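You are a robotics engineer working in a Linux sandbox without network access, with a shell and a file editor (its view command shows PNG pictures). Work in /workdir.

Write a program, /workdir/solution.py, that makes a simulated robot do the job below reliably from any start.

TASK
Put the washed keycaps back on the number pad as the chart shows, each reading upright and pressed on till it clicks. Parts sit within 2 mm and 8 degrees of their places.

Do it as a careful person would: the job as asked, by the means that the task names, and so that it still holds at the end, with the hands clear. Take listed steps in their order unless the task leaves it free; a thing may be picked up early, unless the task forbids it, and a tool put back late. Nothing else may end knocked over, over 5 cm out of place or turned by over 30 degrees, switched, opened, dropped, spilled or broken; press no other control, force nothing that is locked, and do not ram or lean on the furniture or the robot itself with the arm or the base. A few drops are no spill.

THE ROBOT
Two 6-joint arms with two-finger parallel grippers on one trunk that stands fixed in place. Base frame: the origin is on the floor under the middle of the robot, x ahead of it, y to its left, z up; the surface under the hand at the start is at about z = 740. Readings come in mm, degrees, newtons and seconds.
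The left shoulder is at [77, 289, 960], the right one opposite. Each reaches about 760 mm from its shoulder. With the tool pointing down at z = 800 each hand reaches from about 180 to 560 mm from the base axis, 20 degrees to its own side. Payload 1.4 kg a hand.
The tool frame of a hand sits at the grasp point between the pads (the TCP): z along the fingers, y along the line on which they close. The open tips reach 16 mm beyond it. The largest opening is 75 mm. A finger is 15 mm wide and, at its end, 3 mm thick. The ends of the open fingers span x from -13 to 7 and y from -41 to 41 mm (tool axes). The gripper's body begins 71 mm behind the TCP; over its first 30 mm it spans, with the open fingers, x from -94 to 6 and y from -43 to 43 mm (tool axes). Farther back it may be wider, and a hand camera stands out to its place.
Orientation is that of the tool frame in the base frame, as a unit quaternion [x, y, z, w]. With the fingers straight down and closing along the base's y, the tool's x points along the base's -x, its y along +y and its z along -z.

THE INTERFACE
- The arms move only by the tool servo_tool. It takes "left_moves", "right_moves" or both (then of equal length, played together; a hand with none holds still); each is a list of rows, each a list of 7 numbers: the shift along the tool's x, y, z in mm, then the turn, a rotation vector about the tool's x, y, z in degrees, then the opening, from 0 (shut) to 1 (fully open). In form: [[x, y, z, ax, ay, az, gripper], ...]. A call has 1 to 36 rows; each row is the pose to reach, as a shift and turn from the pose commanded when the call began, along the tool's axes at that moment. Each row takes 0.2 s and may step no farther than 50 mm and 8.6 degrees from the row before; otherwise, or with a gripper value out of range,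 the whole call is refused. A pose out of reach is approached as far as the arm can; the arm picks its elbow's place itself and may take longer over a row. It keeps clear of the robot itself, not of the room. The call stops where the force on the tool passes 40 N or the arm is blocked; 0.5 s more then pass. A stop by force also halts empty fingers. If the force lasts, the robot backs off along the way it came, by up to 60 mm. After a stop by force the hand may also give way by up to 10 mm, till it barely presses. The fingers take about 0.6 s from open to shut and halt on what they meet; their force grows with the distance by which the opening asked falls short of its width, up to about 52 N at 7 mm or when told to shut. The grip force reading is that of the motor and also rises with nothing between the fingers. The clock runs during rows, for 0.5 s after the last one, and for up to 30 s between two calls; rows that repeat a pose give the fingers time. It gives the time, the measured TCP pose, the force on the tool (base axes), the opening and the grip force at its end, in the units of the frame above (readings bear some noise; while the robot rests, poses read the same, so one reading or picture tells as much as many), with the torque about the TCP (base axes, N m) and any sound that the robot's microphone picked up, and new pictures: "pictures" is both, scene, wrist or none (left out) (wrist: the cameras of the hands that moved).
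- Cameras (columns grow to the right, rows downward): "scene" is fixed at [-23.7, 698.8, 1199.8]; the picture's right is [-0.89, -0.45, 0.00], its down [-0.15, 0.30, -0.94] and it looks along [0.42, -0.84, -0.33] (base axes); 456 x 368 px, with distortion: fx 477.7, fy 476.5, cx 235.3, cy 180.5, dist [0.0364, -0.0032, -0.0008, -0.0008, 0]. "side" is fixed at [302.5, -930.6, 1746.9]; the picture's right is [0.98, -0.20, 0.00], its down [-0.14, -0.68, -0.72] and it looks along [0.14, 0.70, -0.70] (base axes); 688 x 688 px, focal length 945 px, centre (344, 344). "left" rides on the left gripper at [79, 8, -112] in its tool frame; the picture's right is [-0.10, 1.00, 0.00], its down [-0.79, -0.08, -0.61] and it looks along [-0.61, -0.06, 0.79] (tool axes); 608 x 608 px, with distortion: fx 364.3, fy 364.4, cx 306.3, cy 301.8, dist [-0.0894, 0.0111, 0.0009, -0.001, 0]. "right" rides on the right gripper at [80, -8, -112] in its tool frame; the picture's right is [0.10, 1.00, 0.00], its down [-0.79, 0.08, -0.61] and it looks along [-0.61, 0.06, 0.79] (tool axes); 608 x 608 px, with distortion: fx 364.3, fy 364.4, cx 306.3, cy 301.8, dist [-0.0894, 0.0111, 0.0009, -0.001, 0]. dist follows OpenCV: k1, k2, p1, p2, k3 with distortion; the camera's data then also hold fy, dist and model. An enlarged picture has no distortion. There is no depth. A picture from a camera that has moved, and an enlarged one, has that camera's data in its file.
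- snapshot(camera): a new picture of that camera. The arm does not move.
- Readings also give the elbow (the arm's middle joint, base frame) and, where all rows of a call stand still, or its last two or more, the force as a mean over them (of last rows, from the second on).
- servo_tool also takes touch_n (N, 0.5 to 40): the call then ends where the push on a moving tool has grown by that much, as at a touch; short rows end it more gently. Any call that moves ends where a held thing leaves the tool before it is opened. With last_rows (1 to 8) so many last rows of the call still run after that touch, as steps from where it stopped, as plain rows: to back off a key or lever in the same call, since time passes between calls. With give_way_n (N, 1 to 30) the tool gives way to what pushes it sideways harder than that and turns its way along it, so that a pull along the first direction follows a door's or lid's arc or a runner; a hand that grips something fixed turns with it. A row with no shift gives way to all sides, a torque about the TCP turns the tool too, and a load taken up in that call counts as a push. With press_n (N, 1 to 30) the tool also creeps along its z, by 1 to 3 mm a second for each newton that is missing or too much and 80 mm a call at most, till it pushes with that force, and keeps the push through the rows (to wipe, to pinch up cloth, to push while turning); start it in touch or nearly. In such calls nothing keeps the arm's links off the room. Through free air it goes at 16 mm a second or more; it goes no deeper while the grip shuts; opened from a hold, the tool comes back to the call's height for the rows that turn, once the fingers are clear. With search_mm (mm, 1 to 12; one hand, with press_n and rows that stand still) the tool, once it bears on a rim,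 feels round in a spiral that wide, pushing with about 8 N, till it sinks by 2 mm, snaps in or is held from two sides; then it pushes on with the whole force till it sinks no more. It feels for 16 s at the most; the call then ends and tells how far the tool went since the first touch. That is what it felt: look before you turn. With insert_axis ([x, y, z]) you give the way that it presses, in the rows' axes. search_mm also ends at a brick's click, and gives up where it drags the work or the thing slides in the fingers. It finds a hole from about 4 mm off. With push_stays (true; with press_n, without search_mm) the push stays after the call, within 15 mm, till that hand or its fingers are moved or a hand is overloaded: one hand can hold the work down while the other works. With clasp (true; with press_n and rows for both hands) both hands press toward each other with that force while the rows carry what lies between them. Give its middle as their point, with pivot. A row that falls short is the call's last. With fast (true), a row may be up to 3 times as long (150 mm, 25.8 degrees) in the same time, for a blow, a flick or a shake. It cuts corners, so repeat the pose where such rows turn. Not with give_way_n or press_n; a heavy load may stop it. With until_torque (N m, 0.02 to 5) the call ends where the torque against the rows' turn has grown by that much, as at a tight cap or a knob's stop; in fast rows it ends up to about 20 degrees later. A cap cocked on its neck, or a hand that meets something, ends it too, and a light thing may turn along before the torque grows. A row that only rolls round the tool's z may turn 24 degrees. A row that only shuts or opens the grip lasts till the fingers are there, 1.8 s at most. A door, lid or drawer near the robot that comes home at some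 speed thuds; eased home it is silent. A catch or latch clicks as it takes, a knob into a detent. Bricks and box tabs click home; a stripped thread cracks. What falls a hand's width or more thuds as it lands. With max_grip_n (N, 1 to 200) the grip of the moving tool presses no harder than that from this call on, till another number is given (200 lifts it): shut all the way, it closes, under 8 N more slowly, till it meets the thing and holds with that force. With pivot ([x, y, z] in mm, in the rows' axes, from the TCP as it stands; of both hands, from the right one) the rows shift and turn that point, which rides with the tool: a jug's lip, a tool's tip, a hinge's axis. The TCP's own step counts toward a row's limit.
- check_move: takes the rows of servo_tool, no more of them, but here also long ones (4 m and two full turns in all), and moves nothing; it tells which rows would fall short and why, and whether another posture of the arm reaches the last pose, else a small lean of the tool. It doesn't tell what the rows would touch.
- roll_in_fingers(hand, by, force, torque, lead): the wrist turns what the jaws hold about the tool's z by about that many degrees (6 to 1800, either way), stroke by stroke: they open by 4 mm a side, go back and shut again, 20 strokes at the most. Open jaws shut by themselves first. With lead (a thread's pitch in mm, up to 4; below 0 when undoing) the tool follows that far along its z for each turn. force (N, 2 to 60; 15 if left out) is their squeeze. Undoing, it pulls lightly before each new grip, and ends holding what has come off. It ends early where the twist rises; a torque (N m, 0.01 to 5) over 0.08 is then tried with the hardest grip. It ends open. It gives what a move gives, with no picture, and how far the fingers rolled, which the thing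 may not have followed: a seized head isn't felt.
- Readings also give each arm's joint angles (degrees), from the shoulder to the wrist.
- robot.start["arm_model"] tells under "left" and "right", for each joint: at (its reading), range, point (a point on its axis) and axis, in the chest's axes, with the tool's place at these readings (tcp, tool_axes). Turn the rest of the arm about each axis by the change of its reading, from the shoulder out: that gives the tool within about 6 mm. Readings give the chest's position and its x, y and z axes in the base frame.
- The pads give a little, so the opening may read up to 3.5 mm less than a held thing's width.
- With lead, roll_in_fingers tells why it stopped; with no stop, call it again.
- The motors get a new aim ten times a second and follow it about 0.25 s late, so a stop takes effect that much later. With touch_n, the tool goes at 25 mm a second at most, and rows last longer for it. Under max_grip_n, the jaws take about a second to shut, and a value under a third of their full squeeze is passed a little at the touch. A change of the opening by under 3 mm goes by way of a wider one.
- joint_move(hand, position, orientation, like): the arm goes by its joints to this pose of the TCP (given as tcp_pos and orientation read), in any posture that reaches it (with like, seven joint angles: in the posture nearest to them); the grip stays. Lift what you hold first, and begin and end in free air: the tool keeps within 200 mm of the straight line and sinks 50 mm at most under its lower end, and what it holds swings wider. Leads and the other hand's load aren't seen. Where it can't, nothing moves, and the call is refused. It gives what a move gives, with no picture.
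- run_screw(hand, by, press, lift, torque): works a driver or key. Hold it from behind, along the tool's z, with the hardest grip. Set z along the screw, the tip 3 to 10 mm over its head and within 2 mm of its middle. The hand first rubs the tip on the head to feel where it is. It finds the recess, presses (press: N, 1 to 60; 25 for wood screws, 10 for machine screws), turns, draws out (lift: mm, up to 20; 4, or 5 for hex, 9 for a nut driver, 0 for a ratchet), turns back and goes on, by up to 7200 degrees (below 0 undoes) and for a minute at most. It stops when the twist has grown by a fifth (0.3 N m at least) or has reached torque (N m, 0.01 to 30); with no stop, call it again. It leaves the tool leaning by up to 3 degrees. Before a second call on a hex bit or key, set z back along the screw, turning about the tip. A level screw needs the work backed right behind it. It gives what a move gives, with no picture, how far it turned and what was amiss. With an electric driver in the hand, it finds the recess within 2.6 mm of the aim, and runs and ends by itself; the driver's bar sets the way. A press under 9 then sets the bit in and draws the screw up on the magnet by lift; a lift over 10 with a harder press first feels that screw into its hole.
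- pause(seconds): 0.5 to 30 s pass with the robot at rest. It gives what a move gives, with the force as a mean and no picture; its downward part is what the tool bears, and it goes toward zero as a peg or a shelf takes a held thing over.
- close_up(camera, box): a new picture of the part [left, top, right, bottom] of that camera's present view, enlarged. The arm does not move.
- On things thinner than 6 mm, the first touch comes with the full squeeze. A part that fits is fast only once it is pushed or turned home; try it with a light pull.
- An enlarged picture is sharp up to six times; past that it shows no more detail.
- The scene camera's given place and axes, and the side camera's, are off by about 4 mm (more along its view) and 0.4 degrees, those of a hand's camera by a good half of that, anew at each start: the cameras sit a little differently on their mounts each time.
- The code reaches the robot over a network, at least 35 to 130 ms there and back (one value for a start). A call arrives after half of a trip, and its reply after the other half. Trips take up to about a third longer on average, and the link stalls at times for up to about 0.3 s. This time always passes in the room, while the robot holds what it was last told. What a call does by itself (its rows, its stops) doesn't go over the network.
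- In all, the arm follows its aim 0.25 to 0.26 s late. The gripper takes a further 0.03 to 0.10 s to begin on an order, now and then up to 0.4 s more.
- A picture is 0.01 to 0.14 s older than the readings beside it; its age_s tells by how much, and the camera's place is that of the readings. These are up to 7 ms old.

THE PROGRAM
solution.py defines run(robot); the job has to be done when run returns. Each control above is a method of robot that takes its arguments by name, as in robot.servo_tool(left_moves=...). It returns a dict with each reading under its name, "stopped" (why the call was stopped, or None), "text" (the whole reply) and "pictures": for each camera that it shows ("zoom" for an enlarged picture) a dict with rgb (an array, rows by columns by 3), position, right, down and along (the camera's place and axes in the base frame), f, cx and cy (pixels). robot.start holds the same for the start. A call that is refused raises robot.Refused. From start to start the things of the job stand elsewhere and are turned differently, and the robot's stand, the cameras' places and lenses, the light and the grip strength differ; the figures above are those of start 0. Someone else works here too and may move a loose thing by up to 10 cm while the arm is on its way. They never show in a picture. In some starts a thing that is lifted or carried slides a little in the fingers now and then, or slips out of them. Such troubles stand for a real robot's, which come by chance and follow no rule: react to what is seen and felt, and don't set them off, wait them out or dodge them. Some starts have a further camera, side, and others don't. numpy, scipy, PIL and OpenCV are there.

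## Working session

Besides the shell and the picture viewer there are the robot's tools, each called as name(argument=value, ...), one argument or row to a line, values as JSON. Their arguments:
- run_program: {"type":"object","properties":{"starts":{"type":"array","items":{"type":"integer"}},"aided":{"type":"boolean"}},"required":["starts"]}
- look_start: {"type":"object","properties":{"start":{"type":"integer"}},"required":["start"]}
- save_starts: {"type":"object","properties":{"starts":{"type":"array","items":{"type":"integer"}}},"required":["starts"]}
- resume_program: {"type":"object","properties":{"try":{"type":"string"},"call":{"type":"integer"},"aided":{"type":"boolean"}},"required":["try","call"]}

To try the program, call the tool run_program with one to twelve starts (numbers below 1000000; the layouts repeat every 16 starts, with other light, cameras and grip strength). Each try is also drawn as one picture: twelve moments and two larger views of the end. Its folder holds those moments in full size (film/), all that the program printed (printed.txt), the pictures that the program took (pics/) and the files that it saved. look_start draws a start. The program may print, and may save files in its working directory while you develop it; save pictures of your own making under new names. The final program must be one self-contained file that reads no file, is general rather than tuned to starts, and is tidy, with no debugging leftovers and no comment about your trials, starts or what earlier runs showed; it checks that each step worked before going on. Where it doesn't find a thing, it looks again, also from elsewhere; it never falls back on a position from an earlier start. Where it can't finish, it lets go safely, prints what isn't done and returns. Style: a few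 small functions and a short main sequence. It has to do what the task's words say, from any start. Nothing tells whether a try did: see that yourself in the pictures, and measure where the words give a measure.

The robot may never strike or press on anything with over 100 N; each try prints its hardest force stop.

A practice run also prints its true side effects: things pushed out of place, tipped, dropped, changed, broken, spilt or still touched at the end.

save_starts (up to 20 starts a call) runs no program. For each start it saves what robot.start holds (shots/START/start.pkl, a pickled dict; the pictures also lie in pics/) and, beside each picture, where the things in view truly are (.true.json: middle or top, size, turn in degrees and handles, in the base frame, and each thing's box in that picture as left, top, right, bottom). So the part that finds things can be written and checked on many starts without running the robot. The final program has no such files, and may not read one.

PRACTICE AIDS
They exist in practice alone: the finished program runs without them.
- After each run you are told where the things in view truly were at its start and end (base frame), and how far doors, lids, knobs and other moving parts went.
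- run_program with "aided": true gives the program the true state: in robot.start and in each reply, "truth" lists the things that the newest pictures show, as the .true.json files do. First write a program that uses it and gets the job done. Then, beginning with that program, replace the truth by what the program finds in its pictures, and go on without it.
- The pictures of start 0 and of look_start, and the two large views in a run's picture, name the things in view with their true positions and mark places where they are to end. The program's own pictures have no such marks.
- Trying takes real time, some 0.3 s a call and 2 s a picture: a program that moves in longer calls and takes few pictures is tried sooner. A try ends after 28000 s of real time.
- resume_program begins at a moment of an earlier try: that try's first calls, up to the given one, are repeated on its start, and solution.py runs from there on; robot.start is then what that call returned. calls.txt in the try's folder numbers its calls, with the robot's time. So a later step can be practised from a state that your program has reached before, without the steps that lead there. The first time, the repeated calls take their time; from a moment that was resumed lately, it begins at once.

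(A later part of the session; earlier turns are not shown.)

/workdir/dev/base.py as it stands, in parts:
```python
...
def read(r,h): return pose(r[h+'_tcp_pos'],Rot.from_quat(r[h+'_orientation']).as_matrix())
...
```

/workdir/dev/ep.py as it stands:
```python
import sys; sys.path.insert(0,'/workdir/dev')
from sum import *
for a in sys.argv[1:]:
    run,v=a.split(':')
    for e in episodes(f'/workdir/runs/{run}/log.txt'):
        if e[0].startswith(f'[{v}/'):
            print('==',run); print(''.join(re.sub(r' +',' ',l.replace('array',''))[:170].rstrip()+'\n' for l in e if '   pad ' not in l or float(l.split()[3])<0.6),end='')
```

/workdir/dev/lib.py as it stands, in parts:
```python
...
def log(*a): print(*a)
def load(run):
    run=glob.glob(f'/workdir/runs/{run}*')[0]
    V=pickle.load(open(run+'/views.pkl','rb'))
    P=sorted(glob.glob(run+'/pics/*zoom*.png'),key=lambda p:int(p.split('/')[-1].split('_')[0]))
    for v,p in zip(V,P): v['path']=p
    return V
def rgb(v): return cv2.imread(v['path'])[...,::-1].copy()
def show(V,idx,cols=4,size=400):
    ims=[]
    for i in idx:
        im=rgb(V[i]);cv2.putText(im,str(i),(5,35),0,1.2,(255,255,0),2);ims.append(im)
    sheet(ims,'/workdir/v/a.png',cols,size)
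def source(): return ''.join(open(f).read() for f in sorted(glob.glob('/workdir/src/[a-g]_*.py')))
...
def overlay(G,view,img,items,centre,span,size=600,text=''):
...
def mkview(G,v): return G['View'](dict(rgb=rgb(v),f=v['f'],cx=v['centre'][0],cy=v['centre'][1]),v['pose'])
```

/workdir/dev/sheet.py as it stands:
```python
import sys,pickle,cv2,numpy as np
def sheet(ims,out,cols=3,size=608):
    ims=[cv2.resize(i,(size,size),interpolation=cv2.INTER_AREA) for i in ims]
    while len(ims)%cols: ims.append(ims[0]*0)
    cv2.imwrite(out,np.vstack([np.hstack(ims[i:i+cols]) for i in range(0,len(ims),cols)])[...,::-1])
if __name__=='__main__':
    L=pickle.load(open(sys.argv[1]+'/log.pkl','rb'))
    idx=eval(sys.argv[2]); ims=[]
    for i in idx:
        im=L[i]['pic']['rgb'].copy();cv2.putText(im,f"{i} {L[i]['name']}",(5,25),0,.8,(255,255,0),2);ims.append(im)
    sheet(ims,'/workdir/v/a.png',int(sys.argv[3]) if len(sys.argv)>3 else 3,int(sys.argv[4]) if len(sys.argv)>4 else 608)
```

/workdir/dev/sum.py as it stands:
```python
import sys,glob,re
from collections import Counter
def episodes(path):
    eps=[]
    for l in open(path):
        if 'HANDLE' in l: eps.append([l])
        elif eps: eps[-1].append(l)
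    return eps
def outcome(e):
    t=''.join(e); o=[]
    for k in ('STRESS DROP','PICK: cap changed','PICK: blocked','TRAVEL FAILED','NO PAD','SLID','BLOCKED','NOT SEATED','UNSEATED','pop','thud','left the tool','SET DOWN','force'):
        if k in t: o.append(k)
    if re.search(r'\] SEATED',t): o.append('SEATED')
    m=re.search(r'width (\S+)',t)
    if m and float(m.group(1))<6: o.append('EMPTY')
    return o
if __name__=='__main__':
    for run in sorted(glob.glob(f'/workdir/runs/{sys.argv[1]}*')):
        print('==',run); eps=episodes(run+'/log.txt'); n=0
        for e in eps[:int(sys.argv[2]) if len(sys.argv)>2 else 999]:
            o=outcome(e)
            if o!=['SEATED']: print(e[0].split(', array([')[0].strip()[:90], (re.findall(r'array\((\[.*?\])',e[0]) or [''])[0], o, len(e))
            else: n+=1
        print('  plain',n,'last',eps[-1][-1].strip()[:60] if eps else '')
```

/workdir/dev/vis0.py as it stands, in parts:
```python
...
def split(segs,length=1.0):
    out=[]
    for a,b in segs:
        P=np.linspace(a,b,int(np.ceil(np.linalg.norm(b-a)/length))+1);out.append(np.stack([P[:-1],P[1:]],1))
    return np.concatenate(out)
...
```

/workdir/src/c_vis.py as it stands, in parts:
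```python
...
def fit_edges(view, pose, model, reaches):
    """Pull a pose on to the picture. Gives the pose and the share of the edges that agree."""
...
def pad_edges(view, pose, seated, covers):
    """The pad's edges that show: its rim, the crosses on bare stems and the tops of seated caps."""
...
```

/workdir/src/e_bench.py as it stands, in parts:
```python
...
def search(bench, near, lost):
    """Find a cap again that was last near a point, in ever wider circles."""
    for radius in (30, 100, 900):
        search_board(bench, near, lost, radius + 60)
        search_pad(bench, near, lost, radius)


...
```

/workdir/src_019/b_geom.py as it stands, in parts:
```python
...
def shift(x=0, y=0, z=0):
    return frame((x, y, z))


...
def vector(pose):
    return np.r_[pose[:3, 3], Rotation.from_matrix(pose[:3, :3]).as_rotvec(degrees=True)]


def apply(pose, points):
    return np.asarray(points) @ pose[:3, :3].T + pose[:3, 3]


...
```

```bash
cd /workdir && python dev/ep.py 020_start300007:171 020_start300007:188 020_start300007:204 020_start300007:212 | cut -c1-150; cd dev; python -c "
from lib import *
V=load('020_start300007'); show(V,list(range(174,190)),4,400)"
```

```text
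== 020_start300007
[171/419] HANDLE 2 [ 558.2 -141.05 753.55] 0 direct ('right', ([28., 15., 0.]), ([ 18., 64., 40., 62., 5., -17.]))
[172/421] cap 2 1.27 [0.33 0.81 0.72] [ 0.13 -0.03 0.13]
[172/421] err [ 0.53 -2.26 23.77]
[173/423] cap 2 1.27 [-0. 0.62 0.14] [ 0.02 -0.05 0.03]
[173/423] err [-1.11 0.18 5.86]
[174/425] cap 2 1.27 [ 0.18 -0.58 0.05] [-0.03 -0.03 -0.1 ]
[174/425] err [-0.37 0.47 0.92]
[175/427] cap 2 1.26 [-0.05 0. -0.07] [ 0. 0.02 -0.01]
[175/427] err [-0.42 0.46 0.89]
[176/429] cap 2 1.25 [ 0.18 -0.08 -0.04] [-0.01 -0.02 -0. ]
[176/429] err [-0.5 0.45 0.33]
[176/431] width 15.6
[177/432] cap 2 1.25 [-0.34 -0.22 0.19] [-0.29 -0.02 -0.19]
[177/432] held [4.52 0.06 5.73]
[178/434] pad 261 0.51 [475.3 -93.3 771.69 0.14 0.16 -88.21]
[178/434] miss [-0.79 -0.02 18.48] [-0.15 -0.26 -0.21] -1.1 [ 0. -0.3 -2.65]
[179/436] pad 261 0.53 [475.65 -94.74 770.86 0.03 0.15 -88.42]
[179/436] miss [-1.37 1.22 10.57] [ 0.16 -0.12 -0.03] 0.0 [ 0. -0.3 -2.65]
[180/438] pad 248 0.56 [476.01 -95.55 771.36 0.08 0.06 -88.49]
[180/438] miss [-0.77 0.61 8.69] [-0.11 0.14 0.39] 0.3 [ 0. -0.3 -2.65]
[181/440] pad 244 0.58 [475.79 -94.94 771.05 0.04 0.04 -88.49]
[181/440] miss [-0.32 -0.28 4.11] [-0.07 0.11 0.06] -0.1 [ 0. -0.3 -2.65]
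[182/442] pad 241 0.55 [475.5 -95.33 770.66 0.04 0.16 -88.56]
[182/442] miss [-0.33 -0.39 -0.31] [-0.01 0.19 -0.02] 4.3 [ 0. -0.3 -2.65]
[183/446] cap None 0.22 [ 1.3 -1.49 -2.43] [ 4.35 1.05 -0.36]
[184/448] cap None 0.49 [-1.44 -1.51 5.75] [ 4.35 -8.49 -5.23]
[185/450] cap None 0.41 [-1.43 2.24 5.1 ] [-1.74 -0.41 0.65]
[185/450] NOT SEATED 2
[186/452] SEARCH [456.12 -92.8 751. ] 347
[187/454] find [465.81 -80.55 777. ] ('2', ([465.7 , -90.73, 772.77]), 43) 1.27
[188/456] find [465.81 -80.55 777. ] ('2', ([465.68, -89.19, 772.7 ]), 43) 1.4
== 020_start300007
[188/456] HANDLE 2 [465.68 -89.19 772.7 ] 43 shift ('right', ([28., 25., 59.]), ([ 23., 44., 72., 54., 23., -67.]))
[189/458] cap 2 1.13 [ 0.05 -0.78 0.33] [ 0.66 -0.46 0.04]
[189/458] err [-0.18 1.83 21.54]
[190/460] cap None 0.76 [-0.31 -0.05 -0.64] [-0.03 0.01 -0.08]
[190/460] err [ 0.92 -0.61 8.65]
[191/462] cap None 0.77 [-0.3 0.66 0.38] [-0. -0.09 0.13]
[191/462] err [-0.09 -1.07 1.79]
[192/464] cap None 0.77 [ 0.39 -0.55 -0.21] [ 0.07 -0.04 -0.1 ]
[192/464] err [0.36 0.04 1.12]
[193/466] cap None 0.76 [-0.3 0.71 0.35] [-0.07 -0.03 0.08]
[193/466] err [0.24 0.04 0.67]
[193/467] reply: ['heard: pop', 'stops so far: 1, the hardest at 40 N', 'stopped in row 1 (right hand): the force on the tool passed its limit at 40 N
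[193/468] reply: ['stops so far: 1, the hardest at 40 N'] None
[193/468] width 0.0
[193/469] reply: ['stops so far: 1, the hardest at 40 N'] None
[194/470] pad 299 0.18 [480.52 -91.67 774.96 0.33 -0.43 -88.78]
[194/470] pad 311 0.32 [477.92 -88.51 775.17 2.44 0.83 -82.94]
[194/470] pad 303 0.16 [479.74 -90.36 774.49 -0.29 0.13 -91.02]
[194/471] reply: ['stops so far: 1, the hardest at 40 N'] None
[195/472] pad 327 0.18 [481.04 -91.51 773.18 -0.94 0.3 -88.53]
[195/472] pad 336 0.23 [482.92 -90.27 775.1 2.02 0.42 -86.07]
[195/472] pad 322 0.17 [477.92 -90.79 772.32 0.16 0.44 -91.2 ]
[195/473] reply: ['stops so far: 1, the hardest at 40 N'] None
[196/474] pad 370 0.18 [480.66 -88.37 774.47 -1.24 1.36 -87.19]
[196/474] pad 347 0.27 [478.44 -89.27 775.28 2.01 1.09 -83.73]
[196/474] pad 359 0.14 [479.75 -91.34 775.54 -0.24 -1.07 -91.39]
[196/474] NOT SEATED 5
[196/475] reply: ['stops so far: 1, the hardest at 40 N'] None
[197/476] SEARCH [456.12 -92.8 751. ] 342
[197/477] reply: ['stops so far: 1, the hardest at 40 N'] None
[198/478] SEARCH [ 396.91 -124.32 751. ] 305
[198/479] reply: ['stops so far: 1, the hardest at 40 N'] None
[199/480] find [465.81 -80.55 777. ] ('2', ([470.25, -87.21, 776.48]), 49) 1.04
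[199/481] reply: ['stops so far: 1, the hardest at 40 N'] None
[200/482] find [465.81 -80.55 777. ] ('2', ([470.06, -87.76, 776.84]), 48) 1.03
[200/483] reply: ['stops so far: 1, the hardest at 40 N'] None
[201/484] find [ 466.43 -104.54 777. ] (None, ([ 452.53, -100.55, 770.73]), 11) 0.41
[201/485] reply: ['stops so far: 1, the hardest at 40 N'] None
[202/486] find [441.82 -81.16 773. ] (None, ([433.42, -93.94, 773.05]), 69) 0.45
[202/487] reply: ['stops so far: 1, the hardest at 40 N'] None
[203/488] find [489.8 -79.93 777. ] ('5', ([489.91, -79.57, 778.57]), 4) 1.28
[203/489] reply: ['stops so far: 1, the hardest at 40 N'] None
[204/490] find [489.8 -79.93 777. ] ('5', ([488.85, -77.66, 778.12]), 4) 1.29
== 020_start300007
[204/490] HANDLE 2 [470.06 -87.76 776.84] 48 shift ('right', ([28., 15., 63.]), ([ 28., 44., 70., 56., 12., -69.]))
[204/491] reply: ['stops so far: 1, the hardest at 40 N'] None
[205/492] cap 2 1.06 [-0.66 1.34 -0.43] [-0.09 -2.89 -1.32]
[205/492] err [-0.92 -1.45 20.85]
[205/493] reply: ['stops so far: 1, the hardest at 40 N'] None
[206/494] cap 2 1.11 [ 0.14 -0.49 -0.16] [ 0.51 -0.09 -0.1 ]
[206/494] err [-0.52 0.24 10.6 ]
[206/495] reply: ['stops so far: 1, the hardest at 40 N'] None
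[207/496] cap None 0.74 [-0.03 0.1 0.34] [ 0.03 -3.96 0.07]
[207/496] err [-0.01 0.15 0.96]
[207/497] reply: ['stops so far: 1, the hardest at 40 N'] None
[208/498] cap 2 0.99 [-0.4 1.94 -1.76] [ 2.78 2.46 -0.08]
[208/498] err [ 1.62 -0.63 2.68]
[208/499] reply: ['stops so far: 1, the hardest at 40 N'] None
[209/500] cap None 0.7 [ 0.42 -1.12 0.86] [-0.21 -0.58 -0.1 ]
[209/500] err [0.17 0.3 0.61]
[209/501] reply: ['stops so far: 1, the hardest at 40 N'] None
[209/502] reply: ['stops so far: 1, the hardest at 40 N', 'stopped in row 4 (right hand): the held thing left the tool; the commanded pose is now the 
[209/502] width 0.0
[209/503] reply: ['stops so far: 1, the hardest at 40 N'] None
[210/504] SEARCH [456.12 -92.8 751. ] 343
[210/505] reply: ['stops so far: 1, the hardest at 40 N'] None
[211/506] find [465.81 -80.55 777. ] ('2', ([471.49, -88.08, 776.3 ]), 45) 1.37
[211/507] reply: ['stops so far: 1, the hardest at 40 N'] None
[212/508] find [465.81 -80.55 777. ] ('2', ([470.9 , -86.97, 777.2 ]), 47) 1.02
== 020_start300007
[212/508] HANDLE 5 [488.85 -77.66 778.12] 4 shift ('right', ([28., 15., 13.]), ([27., 50., 60., 54., -3., 20.]))
[212/509] reply: ['stops so far: 1, the hardest at 40 N'] None
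[213/510] cap 5 1.19 [ 1.43 -2.21 0.37] [-0.1 0.2 -0.24]
[213/510] err [-0.35 1.44 22.53]
[213/511] reply: ['stops so far: 1, the hardest at 40 N'] None
[214/512] cap 5 1.23 [-0.22 0.18 0.28] [ 0.1 -0.18 0. ]
[214/512] err [-0.86 0.09 6. ]
[214/513] reply: ['stops so far: 1, the hardest at 40 N'] None
[215/514] cap 5 1.23 [ 0.32 -0.28 -0.76] [-0.22 -0.05 -0.09]
[215/514] err [-0.15 0.4 4.28]
[215/515] reply: ['stops so far: 1, the hardest at 40 N'] None
[216/516] cap 5 1.23 [ 1.11 0.54 -0.32] [-2.87 -2.19 -0.01]
[216/516] err [0.03 0.61 3.81]
[216/517] reply: ['stops so far: 1, the hardest at 40 N'] None
[217/518] cap 5 1.25 [-0.35 0.58 -0.33] [ 0.06 -0.02 0.03]
[217/518] err [-0.04 0.59 3.74]
[217/519] reply: ['stops so far: 1, the hardest at 40 N'] None
[217/520] reply: ['stops so far: 1, the hardest at 40 N'] None
[217/521] reply: ['stops so far: 1, the hardest at 40 N', 'stopped in row 4 (right hand): the held thing left the tool; the commanded pose is now the 
[217/521] width 0.5
[217/522] reply: ['stops so far: 1, the hardest at 40 N'] None
[218/523] SEARCH [486.11 -92.03 751. ] 341
[218/524] reply: ['stops so far: 1, the hardest at 40 N'] None
[219/525] find [489.8 -79.93 777. ] ('5', ([489.44, -78.82, 777.96]), 4) 1.33
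[219/526] reply: ['stops so far: 1, the hardest at 40 N'] None
[220/527] find [489.8 -79.93 777. ] ('5', ([489.24, -78.04, 778.16]), 4) 1.3
```

View /workdir/v/a.png

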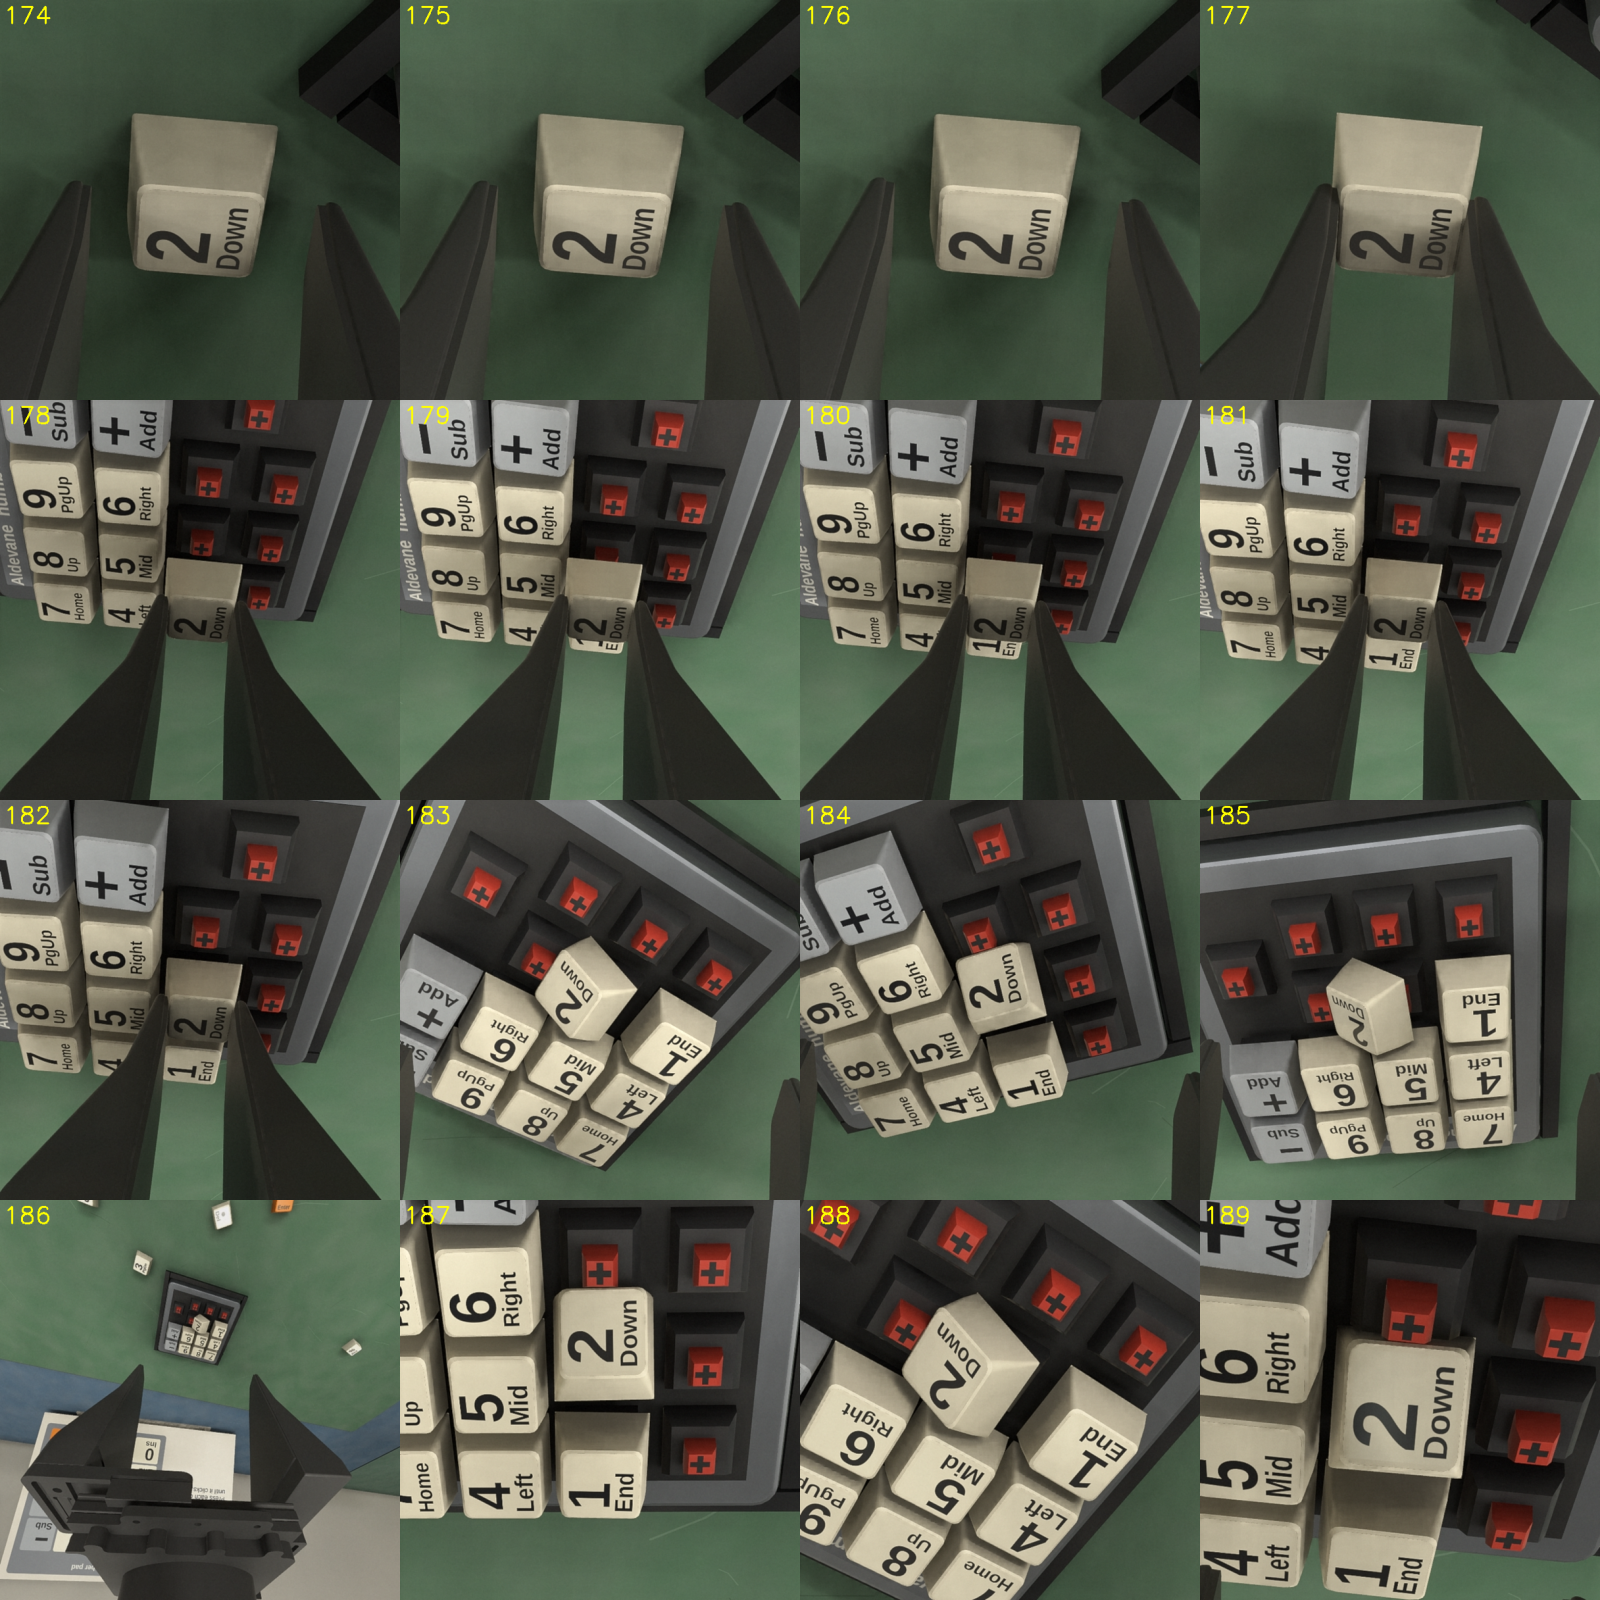

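```bash
cd /workdir && grep -n "193/467" runs/020_start300007/log.txt | cut -c1-600; cd dev; python -c "
from lib import *
V=load('020_start300007'); show(V,[190,193,194,195,196,199,217,219],4,400)
M=pickle.load(open('/workdir/runs/020_start300007/moves.pkl','rb'))
for m in M:
    if 436<m['call']<448 or 456<m['call']<473: print(m['call'],m['time'],m['before'][:3,3],m['goal'][:3,3]-m['before'][:3,3],m['after'][:3,3]-m['before'][:3,3],m['push'],m['width'],round(m['opening'],1))
print(V[193]['pad'])
"
```

```text
408:[193/467]    reply: ['heard: pop', 'stops so far: 1, the hardest at 40 N', 'stopped in row 1 (right hand): the force on the tool passed its limit at 40 N (the readings are from after the stop); the commanded pose is now the measured one'] pop
437 609.5 [464.35 -91.48 787.01] [-0.71 -0.83 -0.55] [-0.28 -1.43 -1.38] 0.3 15.6 0
439 611.3 [464.07 -92.91 785.63] [-0.35 -0.42 -5.56] [-1.07  0.18 -4.91] -0.1 15.6 0
441 613.0 [463.01 -92.73 780.73] [ 0.16 -0.17 -6.79] [-0.39 -0.36 -4.79] 4.3 15.6 0
443 614.1 [462.61 -93.09 775.94] [0. 0. 0.] [-1.07  0.08 -0.8 ] 1.3 19.7 20.1
444 616.0 [461.55 -93.01 775.13] [ 0.02  0.01 22.05] [ 0.92  1.52 19.21] 0.1 19.7 20.1
445 619.2 [462.46 -91.49 794.34] [-2.4  -2.18 11.89] [-2.25 -2.47 12.96] -0.4 74.9 75.0
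447 621.9 [460.21 -93.96 807.3 ] [ 1.67 -3.85 -0.97] [ 1.25 -4.66 -0.82] 0.2 74.9 75.0
457 643.0 [453.78 -94.09 843.37] [  9.31  -2.23 -42.17] [  9.21  -1.18 -42.32] 0.2 40.1 40.0
459 645.0 [462.99 -95.27 801.05] [  0.12  -1.84 -13.55] [  0.71  -2.5  -13.55] -0.1 28.1 28.0
461 646.6 [463.7  -97.77 787.5 ] [-0.82  0.55 -7.34] [-1.31  0.2  -6.5 ] 0.3 28.1 28.0
463 647.9 [462.39 -97.57 781.  ] [ 0.05  0.54 -0.89] [ 0.84  0.56 -0.87] -0.7 28.1 28.0
465 649.3 [463.23 -97.01 780.13] [-0.18 -0.03 -0.56] [-0.4  0.7 -0.1] 0.0 28.1 28.0
467 651.6 [462.83 -96.3  780.03] [-0. -0.  0.] [-7.24 -3.68  2.33] 0.2 0.0 0
468 653.2 [455.59 -99.98 782.36] [ 0.02  0.01 20.05] [ 0.61 -0.1  18.6 ] -0.9 0.0 0
469 656.7 [ 456.19 -100.08  800.96] [20.19  5.48  4.14] [20.18  6.37  6.  ] 0.8 74.9 75.0
471 659.4 [476.37 -93.72 806.96] [ 3.1  -6.4  -1.75] [ 4.16 -6.2  -2.  ] -0.6 74.9 75.0
[[  0.03   1.     0.   476.11]
 [ -1.     0.03   0.   -92.29]
 [  0.     0.     1.   771.  ]
 [  0.     0.     0.     1.  ]]
```

View /workdir/v/a.png

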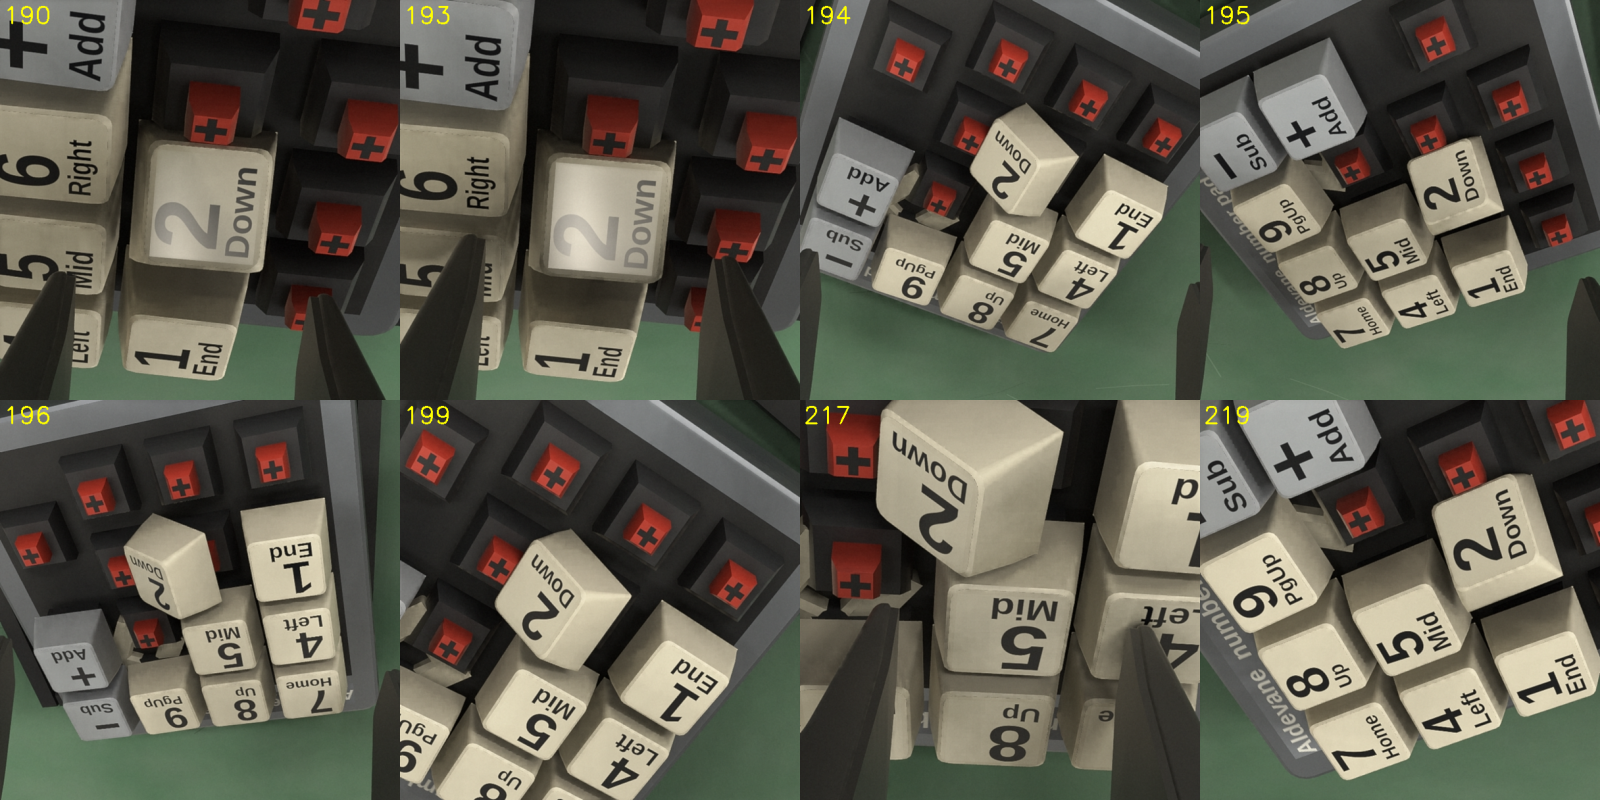

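```bash
cd /workdir/dev && cat > rel.py <<'E'
from sum import *
from lib import *
rows=[]
for run in sorted(glob.glob('/workdir/runs/0[12]*')):
    n=int(run.split('/')[-1][:3])
    if n<14 or n in (18,19): continue
    try: M=pickle.load(open(run+'/moves.pkl','rb'))
    except Exception: continue
    for e in episodes(run+'/log.txt'):
        o=outcome(e); t=''.join(e)
        ms=[l for l in e if ' miss ' in l]
        if not ms or 'SET DOWN' in o or 'STRESS DROP' in o or 'SLID' in o: continue
        call=int(re.match(r'\[\d+/(\d+)',ms[-1]).group(1))
        v=np.array(re.findall(r'-?\d+\.?\d*',ms[-1].split('miss')[1]),float)
        g=[m for m in M if m['call']==call+1]; u=[m for m in M if m['call']==call+2]
        if not g or not u: continue
        key=e[0].split()[2]
        first=re.search(r'\] (NOT SEATED|SEATED)',t)
        held=re.search(r'held \[(.*?)\]',t); held=np.array(held.group(1).split(),float)
        pitch=float(re.findall(r'array\(\[(.*?)\]',e[0])[0].split(',')[1])
        rows.append(dict(run=run.split('/')[-1],key=key,ok=bool(first) and first.group(1)=='SEATED',v=v,open=g[0]['after'][:3,3]-g[0]['before'][:3,3],up=u[0]['after'][:3,3]-u[0]['before'][:3,3],pop='pop' in o,held=held,pitch=pitch,head=e[0].split()[0],M=g[0]))
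if __name__=='__main__':
    print(len(rows))
    for r in rows:
        if not r['ok'] or r['pop']: print(r['run'],r['head'],r['key'],r['ok'],'pop' if r['pop'] else '',r['pitch'],r['v'][:3],r['v'][6:],'open',r['open'],'up',r['up'],'held',r['held'])
    for name,sel in (('free',lambda v:len(v)>9 and v[7]==v[8]==0 and v[9]<-2),('one side',lambda v:len(v)>9 and (v[7] or v[8])),('two',lambda v:len(v)>9 and v[9]>-2)):
        R=[r for r in rows if sel(r['v'])]
        if R: print(name,len(R),sum(not r['ok'] for r in R),'above',np.percentile([r['v'][2] for r in R],[5,25,50,75,95]),'push',np.percentile([r['v'][6] for r in R],[5,50,95]),'heldz',np.percentile([r['held'][2] for r in R],[5,50,95]))
E
python rel.py; cd ..; python - <<'E'
import glob,re
for run in sorted(glob.glob('runs/01[4-7]*')+glob.glob('runs/020*')):
    L=open(run+'/log.txt').read().split('\n')
    for i,l in enumerate(L):
        if 'NOT SEATED' in l:
            v=int(re.match(r'\[(\d+)',l).group(1))
            s=[max([float(x.split()[3]) for x in L[max(0,i-30):i] if x.startswith(f'[{k}/') and '  pad ' in x and x.split()[2].isdigit()] or [0]) for k in (v-2,v-1,v)]
            if sum(x>.5 for x in s)<3: print(run[5:],l,s)
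E
```

```text
886
014_start37 [141/340] + True pop -10.0 [ 0.32 -0.01 -2.73] [ 1.2  -0.   -0.3  -2.65] open [-1.47 -0.18 -0.4 ] up [ 1.32  0.02 19.1 ] held [-1.65 -0.11  5.95]
014_start45 [159/385] 1 False  25.0 [ 0.1  -0.34 -1.77] [ 2.8   0.   -0.3  -2.65] open [-1.31 -0.6  -0.31] up [ 0.95  0.12 17.31] held [4.17 0.05 2.63]
015_start49 [187/474] 0 True pop 20.0 [-0.3  -0.26 -1.99] [ 2.2   0.01 -0.3  -2.65] open [-2.42 -0.4  -0.  ] up [ 1.5  -1.12 19.21] held [1.89 0.04 4.54]
015_start51 [204/511] = True pop 10.0 [ 0.03 -0.36 -2.36] [ 1.2   0.3   0.   -2.65] open [ 0.13 -2.05  0.32] up [-1.1   1.79 20.27] held [2.74 0.09 5.5 ]
015_start61 [234/575] % True pop 10.0 [-0.17  0.09 -2.01] [ 0.1   0.3   0.   -2.65] open [-0.1  -0.49 -0.  ] up [-0.26 -0.22 19.69] held [4.48 0.11 5.95]
016_start56 [278/707] 0 False  30.0 [-0.19 -0.41 -1.3 ] [-0.1   0.    0.   -2.65] open [-1.07  0.14 -2.17] up [ 1.29 -0.73 20.75] held [ 6.8  -0.01  5.51]
016_start63 [311/772] = False  30.0 [ 0.58 -0.04  1.56] [ 2.9  -0.   -0.3  -2.65] open [-1.61 -0.02 -1.79] up [ 0.81 -0.82 19.71] held [7.89 0.77 2.52]
017_start68 [161/397] 2 True pop 30.0 [-0.43 -0.34 -0.79] [ 4.4   0.   -0.3  -2.65] open [-1.71  0.12  0.71] up [ 1.84  0.11 17.5 ] held [4.48 0.03 3.92]
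017_start69 [73/163] 9 True pop 15.0 [ 0.34  0.02 -1.35] [ 2.6   0.3  -0.   -2.65] open [ 0.63 -1.82  0.11] up [-0.96  1.06 18.28] held [3.17 0.02 4.02]
020_start200 [242/610] % True pop 20.0 [ 0.19 -0.13 -2.31] [ 2.5  -0.   -0.3  -2.65] open [-1.14  0.52 -0.21] up [-0.29  0.37 18.99] held [3.98 0.13 5.01]
020_start216 [299/756] = True pop 10.0 [ 0.1  -0.13 -2.35] [ 1.    0.3  -0.   -2.65] open [-1.68 -0.84 -0.31] up [ 0.51  1.13 18.4 ] held [ 2.72 -0.12  4.92]
020_start232 [231/574] 3 True pop 30.0 [ 0.1   0.1  -2.68] [ 3.5   0.3   0.   -2.65] open [-0.97 -1.62  0.11] up [ 0.62  1.15 18.59] held [ 5.49 -0.    4.04]
020_start300007 [171/419] 2 False  15.0 [-0.33 -0.39 -0.31] [ 4.3   0.   -0.3  -2.65] open [-1.07  0.08 -0.8 ] up [ 0.92  1.52 19.21] held [4.52 0.06 5.73]
free 242 1 above [-2.86 -2.62 -2.23 -1.54 -0.01] push [-0.49  0.6   3.2 ] heldz [4.7  5.67 6.51]
one side 639 3 above [-2.81 -2.58 -2.22 -1.5  -0.03] push [-0.4  0.6  3.4] heldz [4.43 5.66 6.5 ]
two 5 0 above [1.68 1.86 2.28 2.73 2.86] push [-0.92 -0.1   0.46] heldz [5.17 5.58 6.3 ]
020_start300007 [196/474] NOT SEATED 5 [0.32, 0.23, 0.27]
020_start300007 [236/567] NOT SEATED 1 [0.24, 0.23, 0.37]
020_start300007 [306/720] NOT SEATED 4 [0.31, 0.27, 0.25]
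020_start300007 [325/762] NOT SEATED 6 [0.19, 0.23, 0.21]
```

```bash
cd /workdir/dev && cat > rel2.py <<'E'
from rel import *
R=[r for r in rows if len(r['v'])>9 and r['v'][9]<-2]
im=np.full((600,1500,3),255,np.uint8)
def dot(p,r):
    col=(255,0,0) if not r['ok'] else (200,0,200) if r['pop'] else (0,0,255) if r['v'][7] or r['v'][8] else (0,160,0)
    cv2.circle(im,(int(p[0]),int(p[1])),6 if not r['ok'] or r['pop'] else 2,col,-1)
for k in range(-4,3): cv2.line(im,(400+k*90,0),(400+k*90,600),(220,)*3); cv2.putText(im,str(k),(400+k*90,590),0,.5,0)
for k in range(-1,8): cv2.line(im,(0,500-k*65),(680,500-k*65),(220,)*3); cv2.putText(im,str(k),(0,500-k*65),0,.5,0)
for k in (-1,-.5,0,.5,1): cv2.line(im,(int(1100+k*280),0),(int(1100+k*280),600),(220,)*3); cv2.line(im,(750,int(300-k*280)),(1450,int(300-k*280)),(220,)*3)
for r in R:
    dot((400+90*r['v'][2],500-65*r['v'][6]),r)
    p=(int(1100+280*r['v'][0]),int(300-280*r['v'][1]))
    cv2.circle(im,p,4 if r['v'][2]>-.6 else 1,(255,0,0) if r['v'][2]>-.6 else (0,0,0),-1)
cv2.imwrite('/workdir/v/a.png',im[...,::-1])
from collections import Counter
print(Counter(r['run'] for r in R if r['v'][2]>-.6).most_common(12)); print(Counter(r['key'] for r in R if r['v'][2]>-.6))
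E
python rel2.py
```

```text
[('016_start52', 4), ('016_start59', 4), ('016_start63', 4), ('020_start232', 4), ('014_start36', 3), ('015_start56', 3), ('015_start59', 3), ('015_start63', 3), ('017_start65', 3), ('020_start300001', 3), ('020_start300007', 3), ('014_start32', 2)]
Counter({'%': 9, '4': 9, '8': 9, '+': 8, '2': 8, '9': 7, '=': 6, '3': 6, '7': 6, '1': 6, '5': 5, '6': 4, '.': 4, '-': 3, '0': 2})
```

View /workdir/v/a.png

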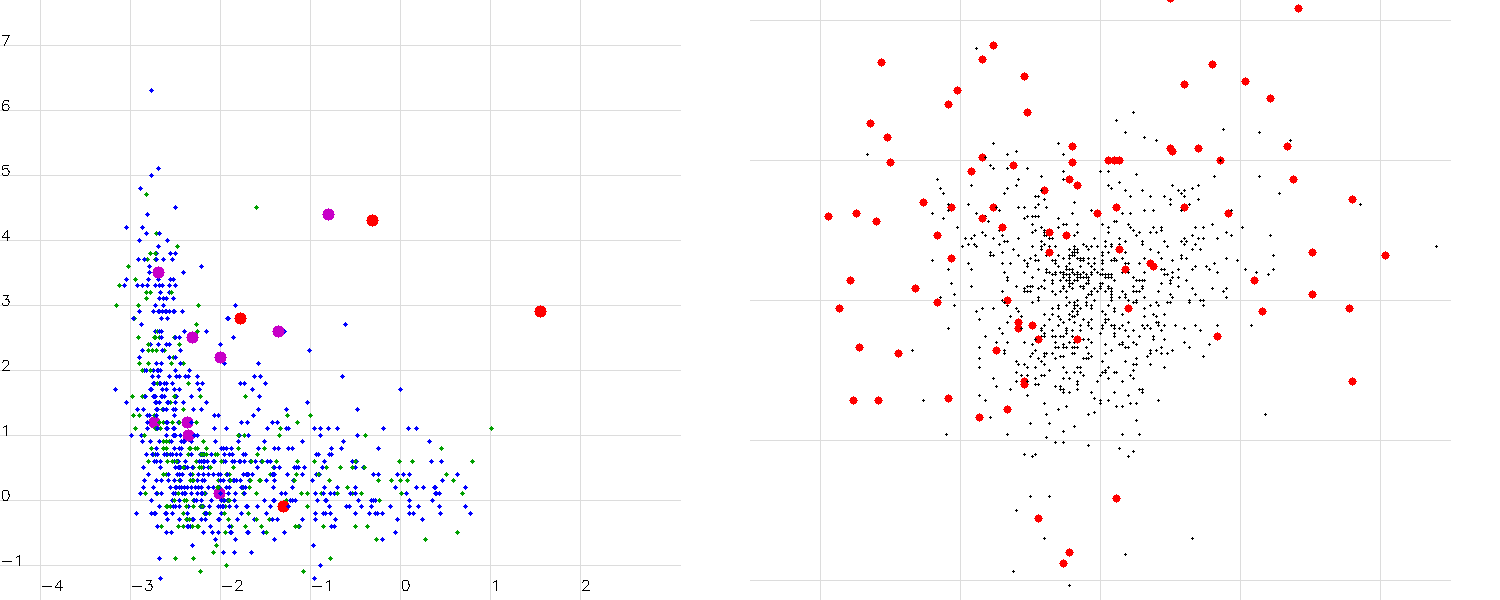

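```bash
cd /workdir && python - <<'E'
import glob,re,numpy as np
from collections import defaultdict
allv=[];low=[]
for run in sorted(glob.glob('runs/01[4-7]*')+glob.glob('runs/020*')):
    S=defaultdict(list); ins=set()
    for l in open(run+'/log.txt'):
        m=re.match(r'\[(\d+)/\d+\] +pad (\d+) (\S+) \[(.*)\]',l)
        if m: S[int(m.group(1))].append((float(m.group(3)),np.array(m.group(4).split(),float)))
        m=re.match(r'\[(\d+)/\d+\] +(miss|NO PAD|SLID)',l)
        if m: ins.add(int(m.group(1)))
    if '300007' in run: S={k:v for k,v in S.items() if k<194}
    for k,v in S.items():
        best=max(s for s,_ in v); allv.append((best,k in ins))
        if len(v)>1: print(run[5:],k,'ins' if k in ins else 'other',[s for s,_ in v],np.ptp([p for _,p in v],axis=0).round(1))
a=np.array(allv)
for f in (0,1): print(f,(a[:,1]==f).sum(),np.percentile(a[a[:,1]==f,0],[0,0.1,1,5,50]))
E
python dev/sum.py 020 | grep -v "\['SET DOWN'\]" | awk '/300007/{s=1} /300010/{s=0} !s' | cut -c1-150
```

```text
014_start41 186 ins [0.48, 0.82] [0.1 3.3 0.7 1.  1.4 0.1]
014_start43 143 ins [0.5, 0.3, 0.79] [0.3 2.9 0.5 0.2 0.4 1. ]
014_start43 185 ins [0.46, 0.77] [0.1 3.9 0.1 0.  0.1 0. ]
015_start52 99 ins [0.44, 0.63] [0.  0.4 0.5 0.3 0.5 0.2]
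015_start52 190 ins [0.45, 0.77] [0.1 3.9 0.1 0.1 0.1 0. ]
015_start57 270 ins [0.44, 0.76] [0.5 2.6 2.4 0.6 0.5 0.1]
016_start59 208 ins [0.45, 0.72] [0.2 3.8 0.1 0.2 0.  0. ]
017_start37 264 ins [0.48, 0.37, 0.6] [0.1 0.5 0.4 1.2 0.9 0.6]
017_start71 201 ins [0.46, 0.74] [0.1 3.7 0.  0.  0.1 0. ]
017_start71 210 ins [0.44, 0.7] [0.1 4.  0.2 0.  0.2 0. ]
017_start77 44 ins [0.47, 0.51] [1.8 0.4 2.3 0.8 0.8 0.1]
017_start77 321 ins [0.48, 0.8] [0.1 3.7 0.  0.1 0.1 0. ]
020_start300007 68 ins [0.44, 0.8] [0.1 1.4 0.7 0.4 1.  0.1]
0 1505 [0.58  0.62  0.65  0.692 0.79 ]
1 4836 [0.51    0.53835 0.63    0.69    0.79   ]
== /workdir/runs/020_start200
[44/85] HANDLE . [ 506.32 -263.83  752.54] 39 shift ('right' [28., 30.,  0.] ['PICK: cap changed'] 5
[242/610] HANDLE % [ 496.98 -190.2   753.5 ] 0 direct ('right' [28., 20.,  0.] ['pop', 'SEATED'] 47
  plain 14 last [276/724] SEATED =
== /workdir/runs/020_start216
[217/547] HANDLE 3 [390.73  57.79 754.27] 0 direct ('right' [28., 30.,  0.] ['SLID', 'SET DOWN'] 23
[238/600] HANDLE 0 [417.2  -62.36 754.36] 0 shift ('right' [29., 10.,  3.] ['left the tool', 'EMPTY'] 13
[244/613] HANDLE 0 [413.42 -61.61 753.54] 0 shift ('right' [28., 20.,  0.] ['TRAVEL FAILED', 'left the tool', 'SET DOWN'] 17
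[272/689] HANDLE . [328.72 -71.76 753.87] 0 direct ('right' [28., 20.,  0.] ['TRAVEL FAILED', 'left the tool', 'SET DOWN'] 15
[289/733] HANDLE = [501.48 153.24 752.7 ] 0 direct ('left' [28., 20.,  0.] ['SLID', 'SET DOWN'] 19
[299/756] HANDLE = [349.07  12.41 752.9 ] 0 direct ('right' [28., 10.,  0.] ['pop', 'SEATED'] 50
  plain 14 last [314/813] SEATED .
== /workdir/runs/020_start232
[231/574] HANDLE 3 [391.72  57.35 753.73] 0 direct ('right' [28., 30.,  0.] ['pop', 'SEATED'] 49
[252/648] HANDLE 0 [261.43 -81.18 754.05] 1 direct ('left' [28., 30.,  0.] ['TRAVEL FAILED', 'left the tool'] 18
[284/729] HANDLE . [329.06 -82.78 753.28] 0 direct ('right' [28., 20.,  0.] ['TRAVEL FAILED', 'left the tool'] 19
  plain 14 last [314/805] SEATED =
== /workdir/runs/020_start300001
[242/605] HANDLE = [321.99 106.8  753.01] 0 direct ('left' [28., 10.,  0.] ['PICK: cap changed'] 6
  plain 15 last [258/643] SEATED =
== /workdir/runs/020_start300002
[103/236] HANDLE 5 [290.71 134.08 753.46] 1 direct ('left' [28., 10.,  0.] ['PICK: cap changed'] 6
  plain 15 last [225/556] SEATED =
== /workdir/runs/020_start300003
  plain 15 last [231/578] SEATED =
== /workdir/runs/020_start300004
[53/111] HANDLE 8 [528.49 204.66 752.79] 0 direct ('left' [28., 30.,  0.] ['left the tool', 'EMPTY'] 15
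[137/333] HANDLE + [ 385.99 -132.55  752.45] 0 direct ('right' [ 28., -10.,   0.] ['TRAVEL FAILED', 'left the tool'] 16
[144/349] HANDLE + [ 380.13 -119.15  752.96] 0 direct ('right' [28., 10.,  0.] ['TRAVEL FAILED', 'left the tool'] 19
[236/593] HANDLE . [ 611.94 -270.93  752.22] 0 direct ('right' [28., 25.,  0.] ['SLID', 'SET DOWN'] 15
  plain 15 last [270/686] SEATED =
== /workdir/runs/020_start300005
  plain 15 last [221/561] SEATED =
== /workdir/runs/020_start300006
[101/236] HANDLE 5 [371.26 141.28 752.35] 1 direct ('left' [28., 10.,  0.] ['PICK: cap changed'] 5
[104/241] HANDLE 5 [410.37  80.18 752.05] 0 direct ('left' [28., 30.,  0.] ['TRAVEL FAILED', 'left the tool'] 16
  plain 15 last [221/553] SEATED =
== /workdir/runs/020_start300010
[113/266] HANDLE 6 [490.89  77.54 753.25] 0 direct ('left' [28., 10.,  0.] ['SLID', 'SET DOWN'] 15
[178/439] HANDLE 0 [302.87 270.01 752.41] 0 direct ('left' [28., 10.,  0.] ['PICK: cap changed'] 5
[207/512] HANDLE . [357.67 273.26 753.03] 0 direct ('left' [28., 15.,  0.] ['SLID', 'SET DOWN'] 17
  plain 15 last [237/591] SEATED =
== /workdir/runs/020_start640008
[138/339] HANDLE 5 [329.13  -0.38 754.35] 0 direct ('right' [28., 20.,  0.] ['PICK: cap changed'] 5
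[219/552] HANDLE 3 [390.38  57.74 754.27] 0 direct ('right' [28., 30.,  0.] ['SLID', 'SET DOWN'] 31
  plain 15 last [294/747] SEATED =
```

```bash
cd /workdir/dev && cat > refit.py <<'E'
from lib import *
G={'log':lambda *a:None}; exec(source(),G); globals().update({k:v for k,v in G.items() if not k.startswith('__')})
V=load('020_start300007'); ims=[]
for i in range(178,183):
    v=V[i]; view=mkview(G,v); guess,covers,leeway,r=v['track']; seated=set(v['seated']); out=[]
    for dx in (-6,-4,-2,0,2,4):
        pose=r@shift(dx); edges=pad_edges(view,pose,seated,covers)
        pose,score=fit_edges(view,pose,lambda _:edges,(6,6,4,3,2,2)); out.append((score,pose,edges))
    print(i,[(round(s,2),vector(inv(r)@p)[:3].round(1).tolist()) for s,p,_ in out])
    if i==182:
        s,p,e=max(out,key=lambda o:o[0])
        ims=[overlay(G,view,rgb(v),[(apply(q,pad_edges(view,q,seated,covers)),(0,255,255))],v['point'],95,750,t) for q,t in ((r,'used'),(p,'best'))]
sheet(ims,'/workdir/v/a.png',2,750)
E
python refit.py
```

```text
178 [(0.47, [-5.4, 0.0, -0.3]), (0.85, [-3.8, -0.0, -0.0]), (0.49, [-2.1, 0.0, -0.1]), (0.52, [-0.0, 0.0, -0.0]), (0.43, [2.2, 0.0, 0.1]), (0.41, [4.0, -0.0, -0.1])]
179 [(0.53, [-7.4, -0.0, -0.0]), (0.85, [-3.8, -0.0, -0.1]), (0.5, [-2.7, -0.0, 0.1]), (0.52, [0.0, -0.0, 0.0]), (0.44, [2.2, 0.0, -0.0]), (0.45, [4.4, -0.0, 0.3])]
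180 [(0.48, [-6.7, 0.0, -0.1]), (0.83, [-3.9, 0.0, -0.1]), (0.48, [-2.7, 0.0, -0.3]), (0.56, [-0.0, 0.0, -0.0]), (0.46, [2.1, 0.0, -0.1]), (0.43, [4.3, -0.0, 0.2])]
181 [(0.51, [-6.6, 0.0, -0.1]), (0.84, [-3.7, -0.0, -0.0]), (0.53, [-2.1, 0.0, -0.1]), (0.57, [-0.0, 0.0, -0.0]), (0.48, [2.2, 0.0, -0.1]), (0.45, [4.0, -0.0, -0.0])]
182 [(0.53, [-7.4, -0.0, -0.0]), (0.85, [-3.8, 0.0, -0.1]), (0.51, [-2.1, 0.0, 0.0]), (0.56, [0.0, -0.0, 0.0]), (0.48, [2.2, 0.0, -0.0]), (0.45, [3.8, -0.0, 0.0])]
```

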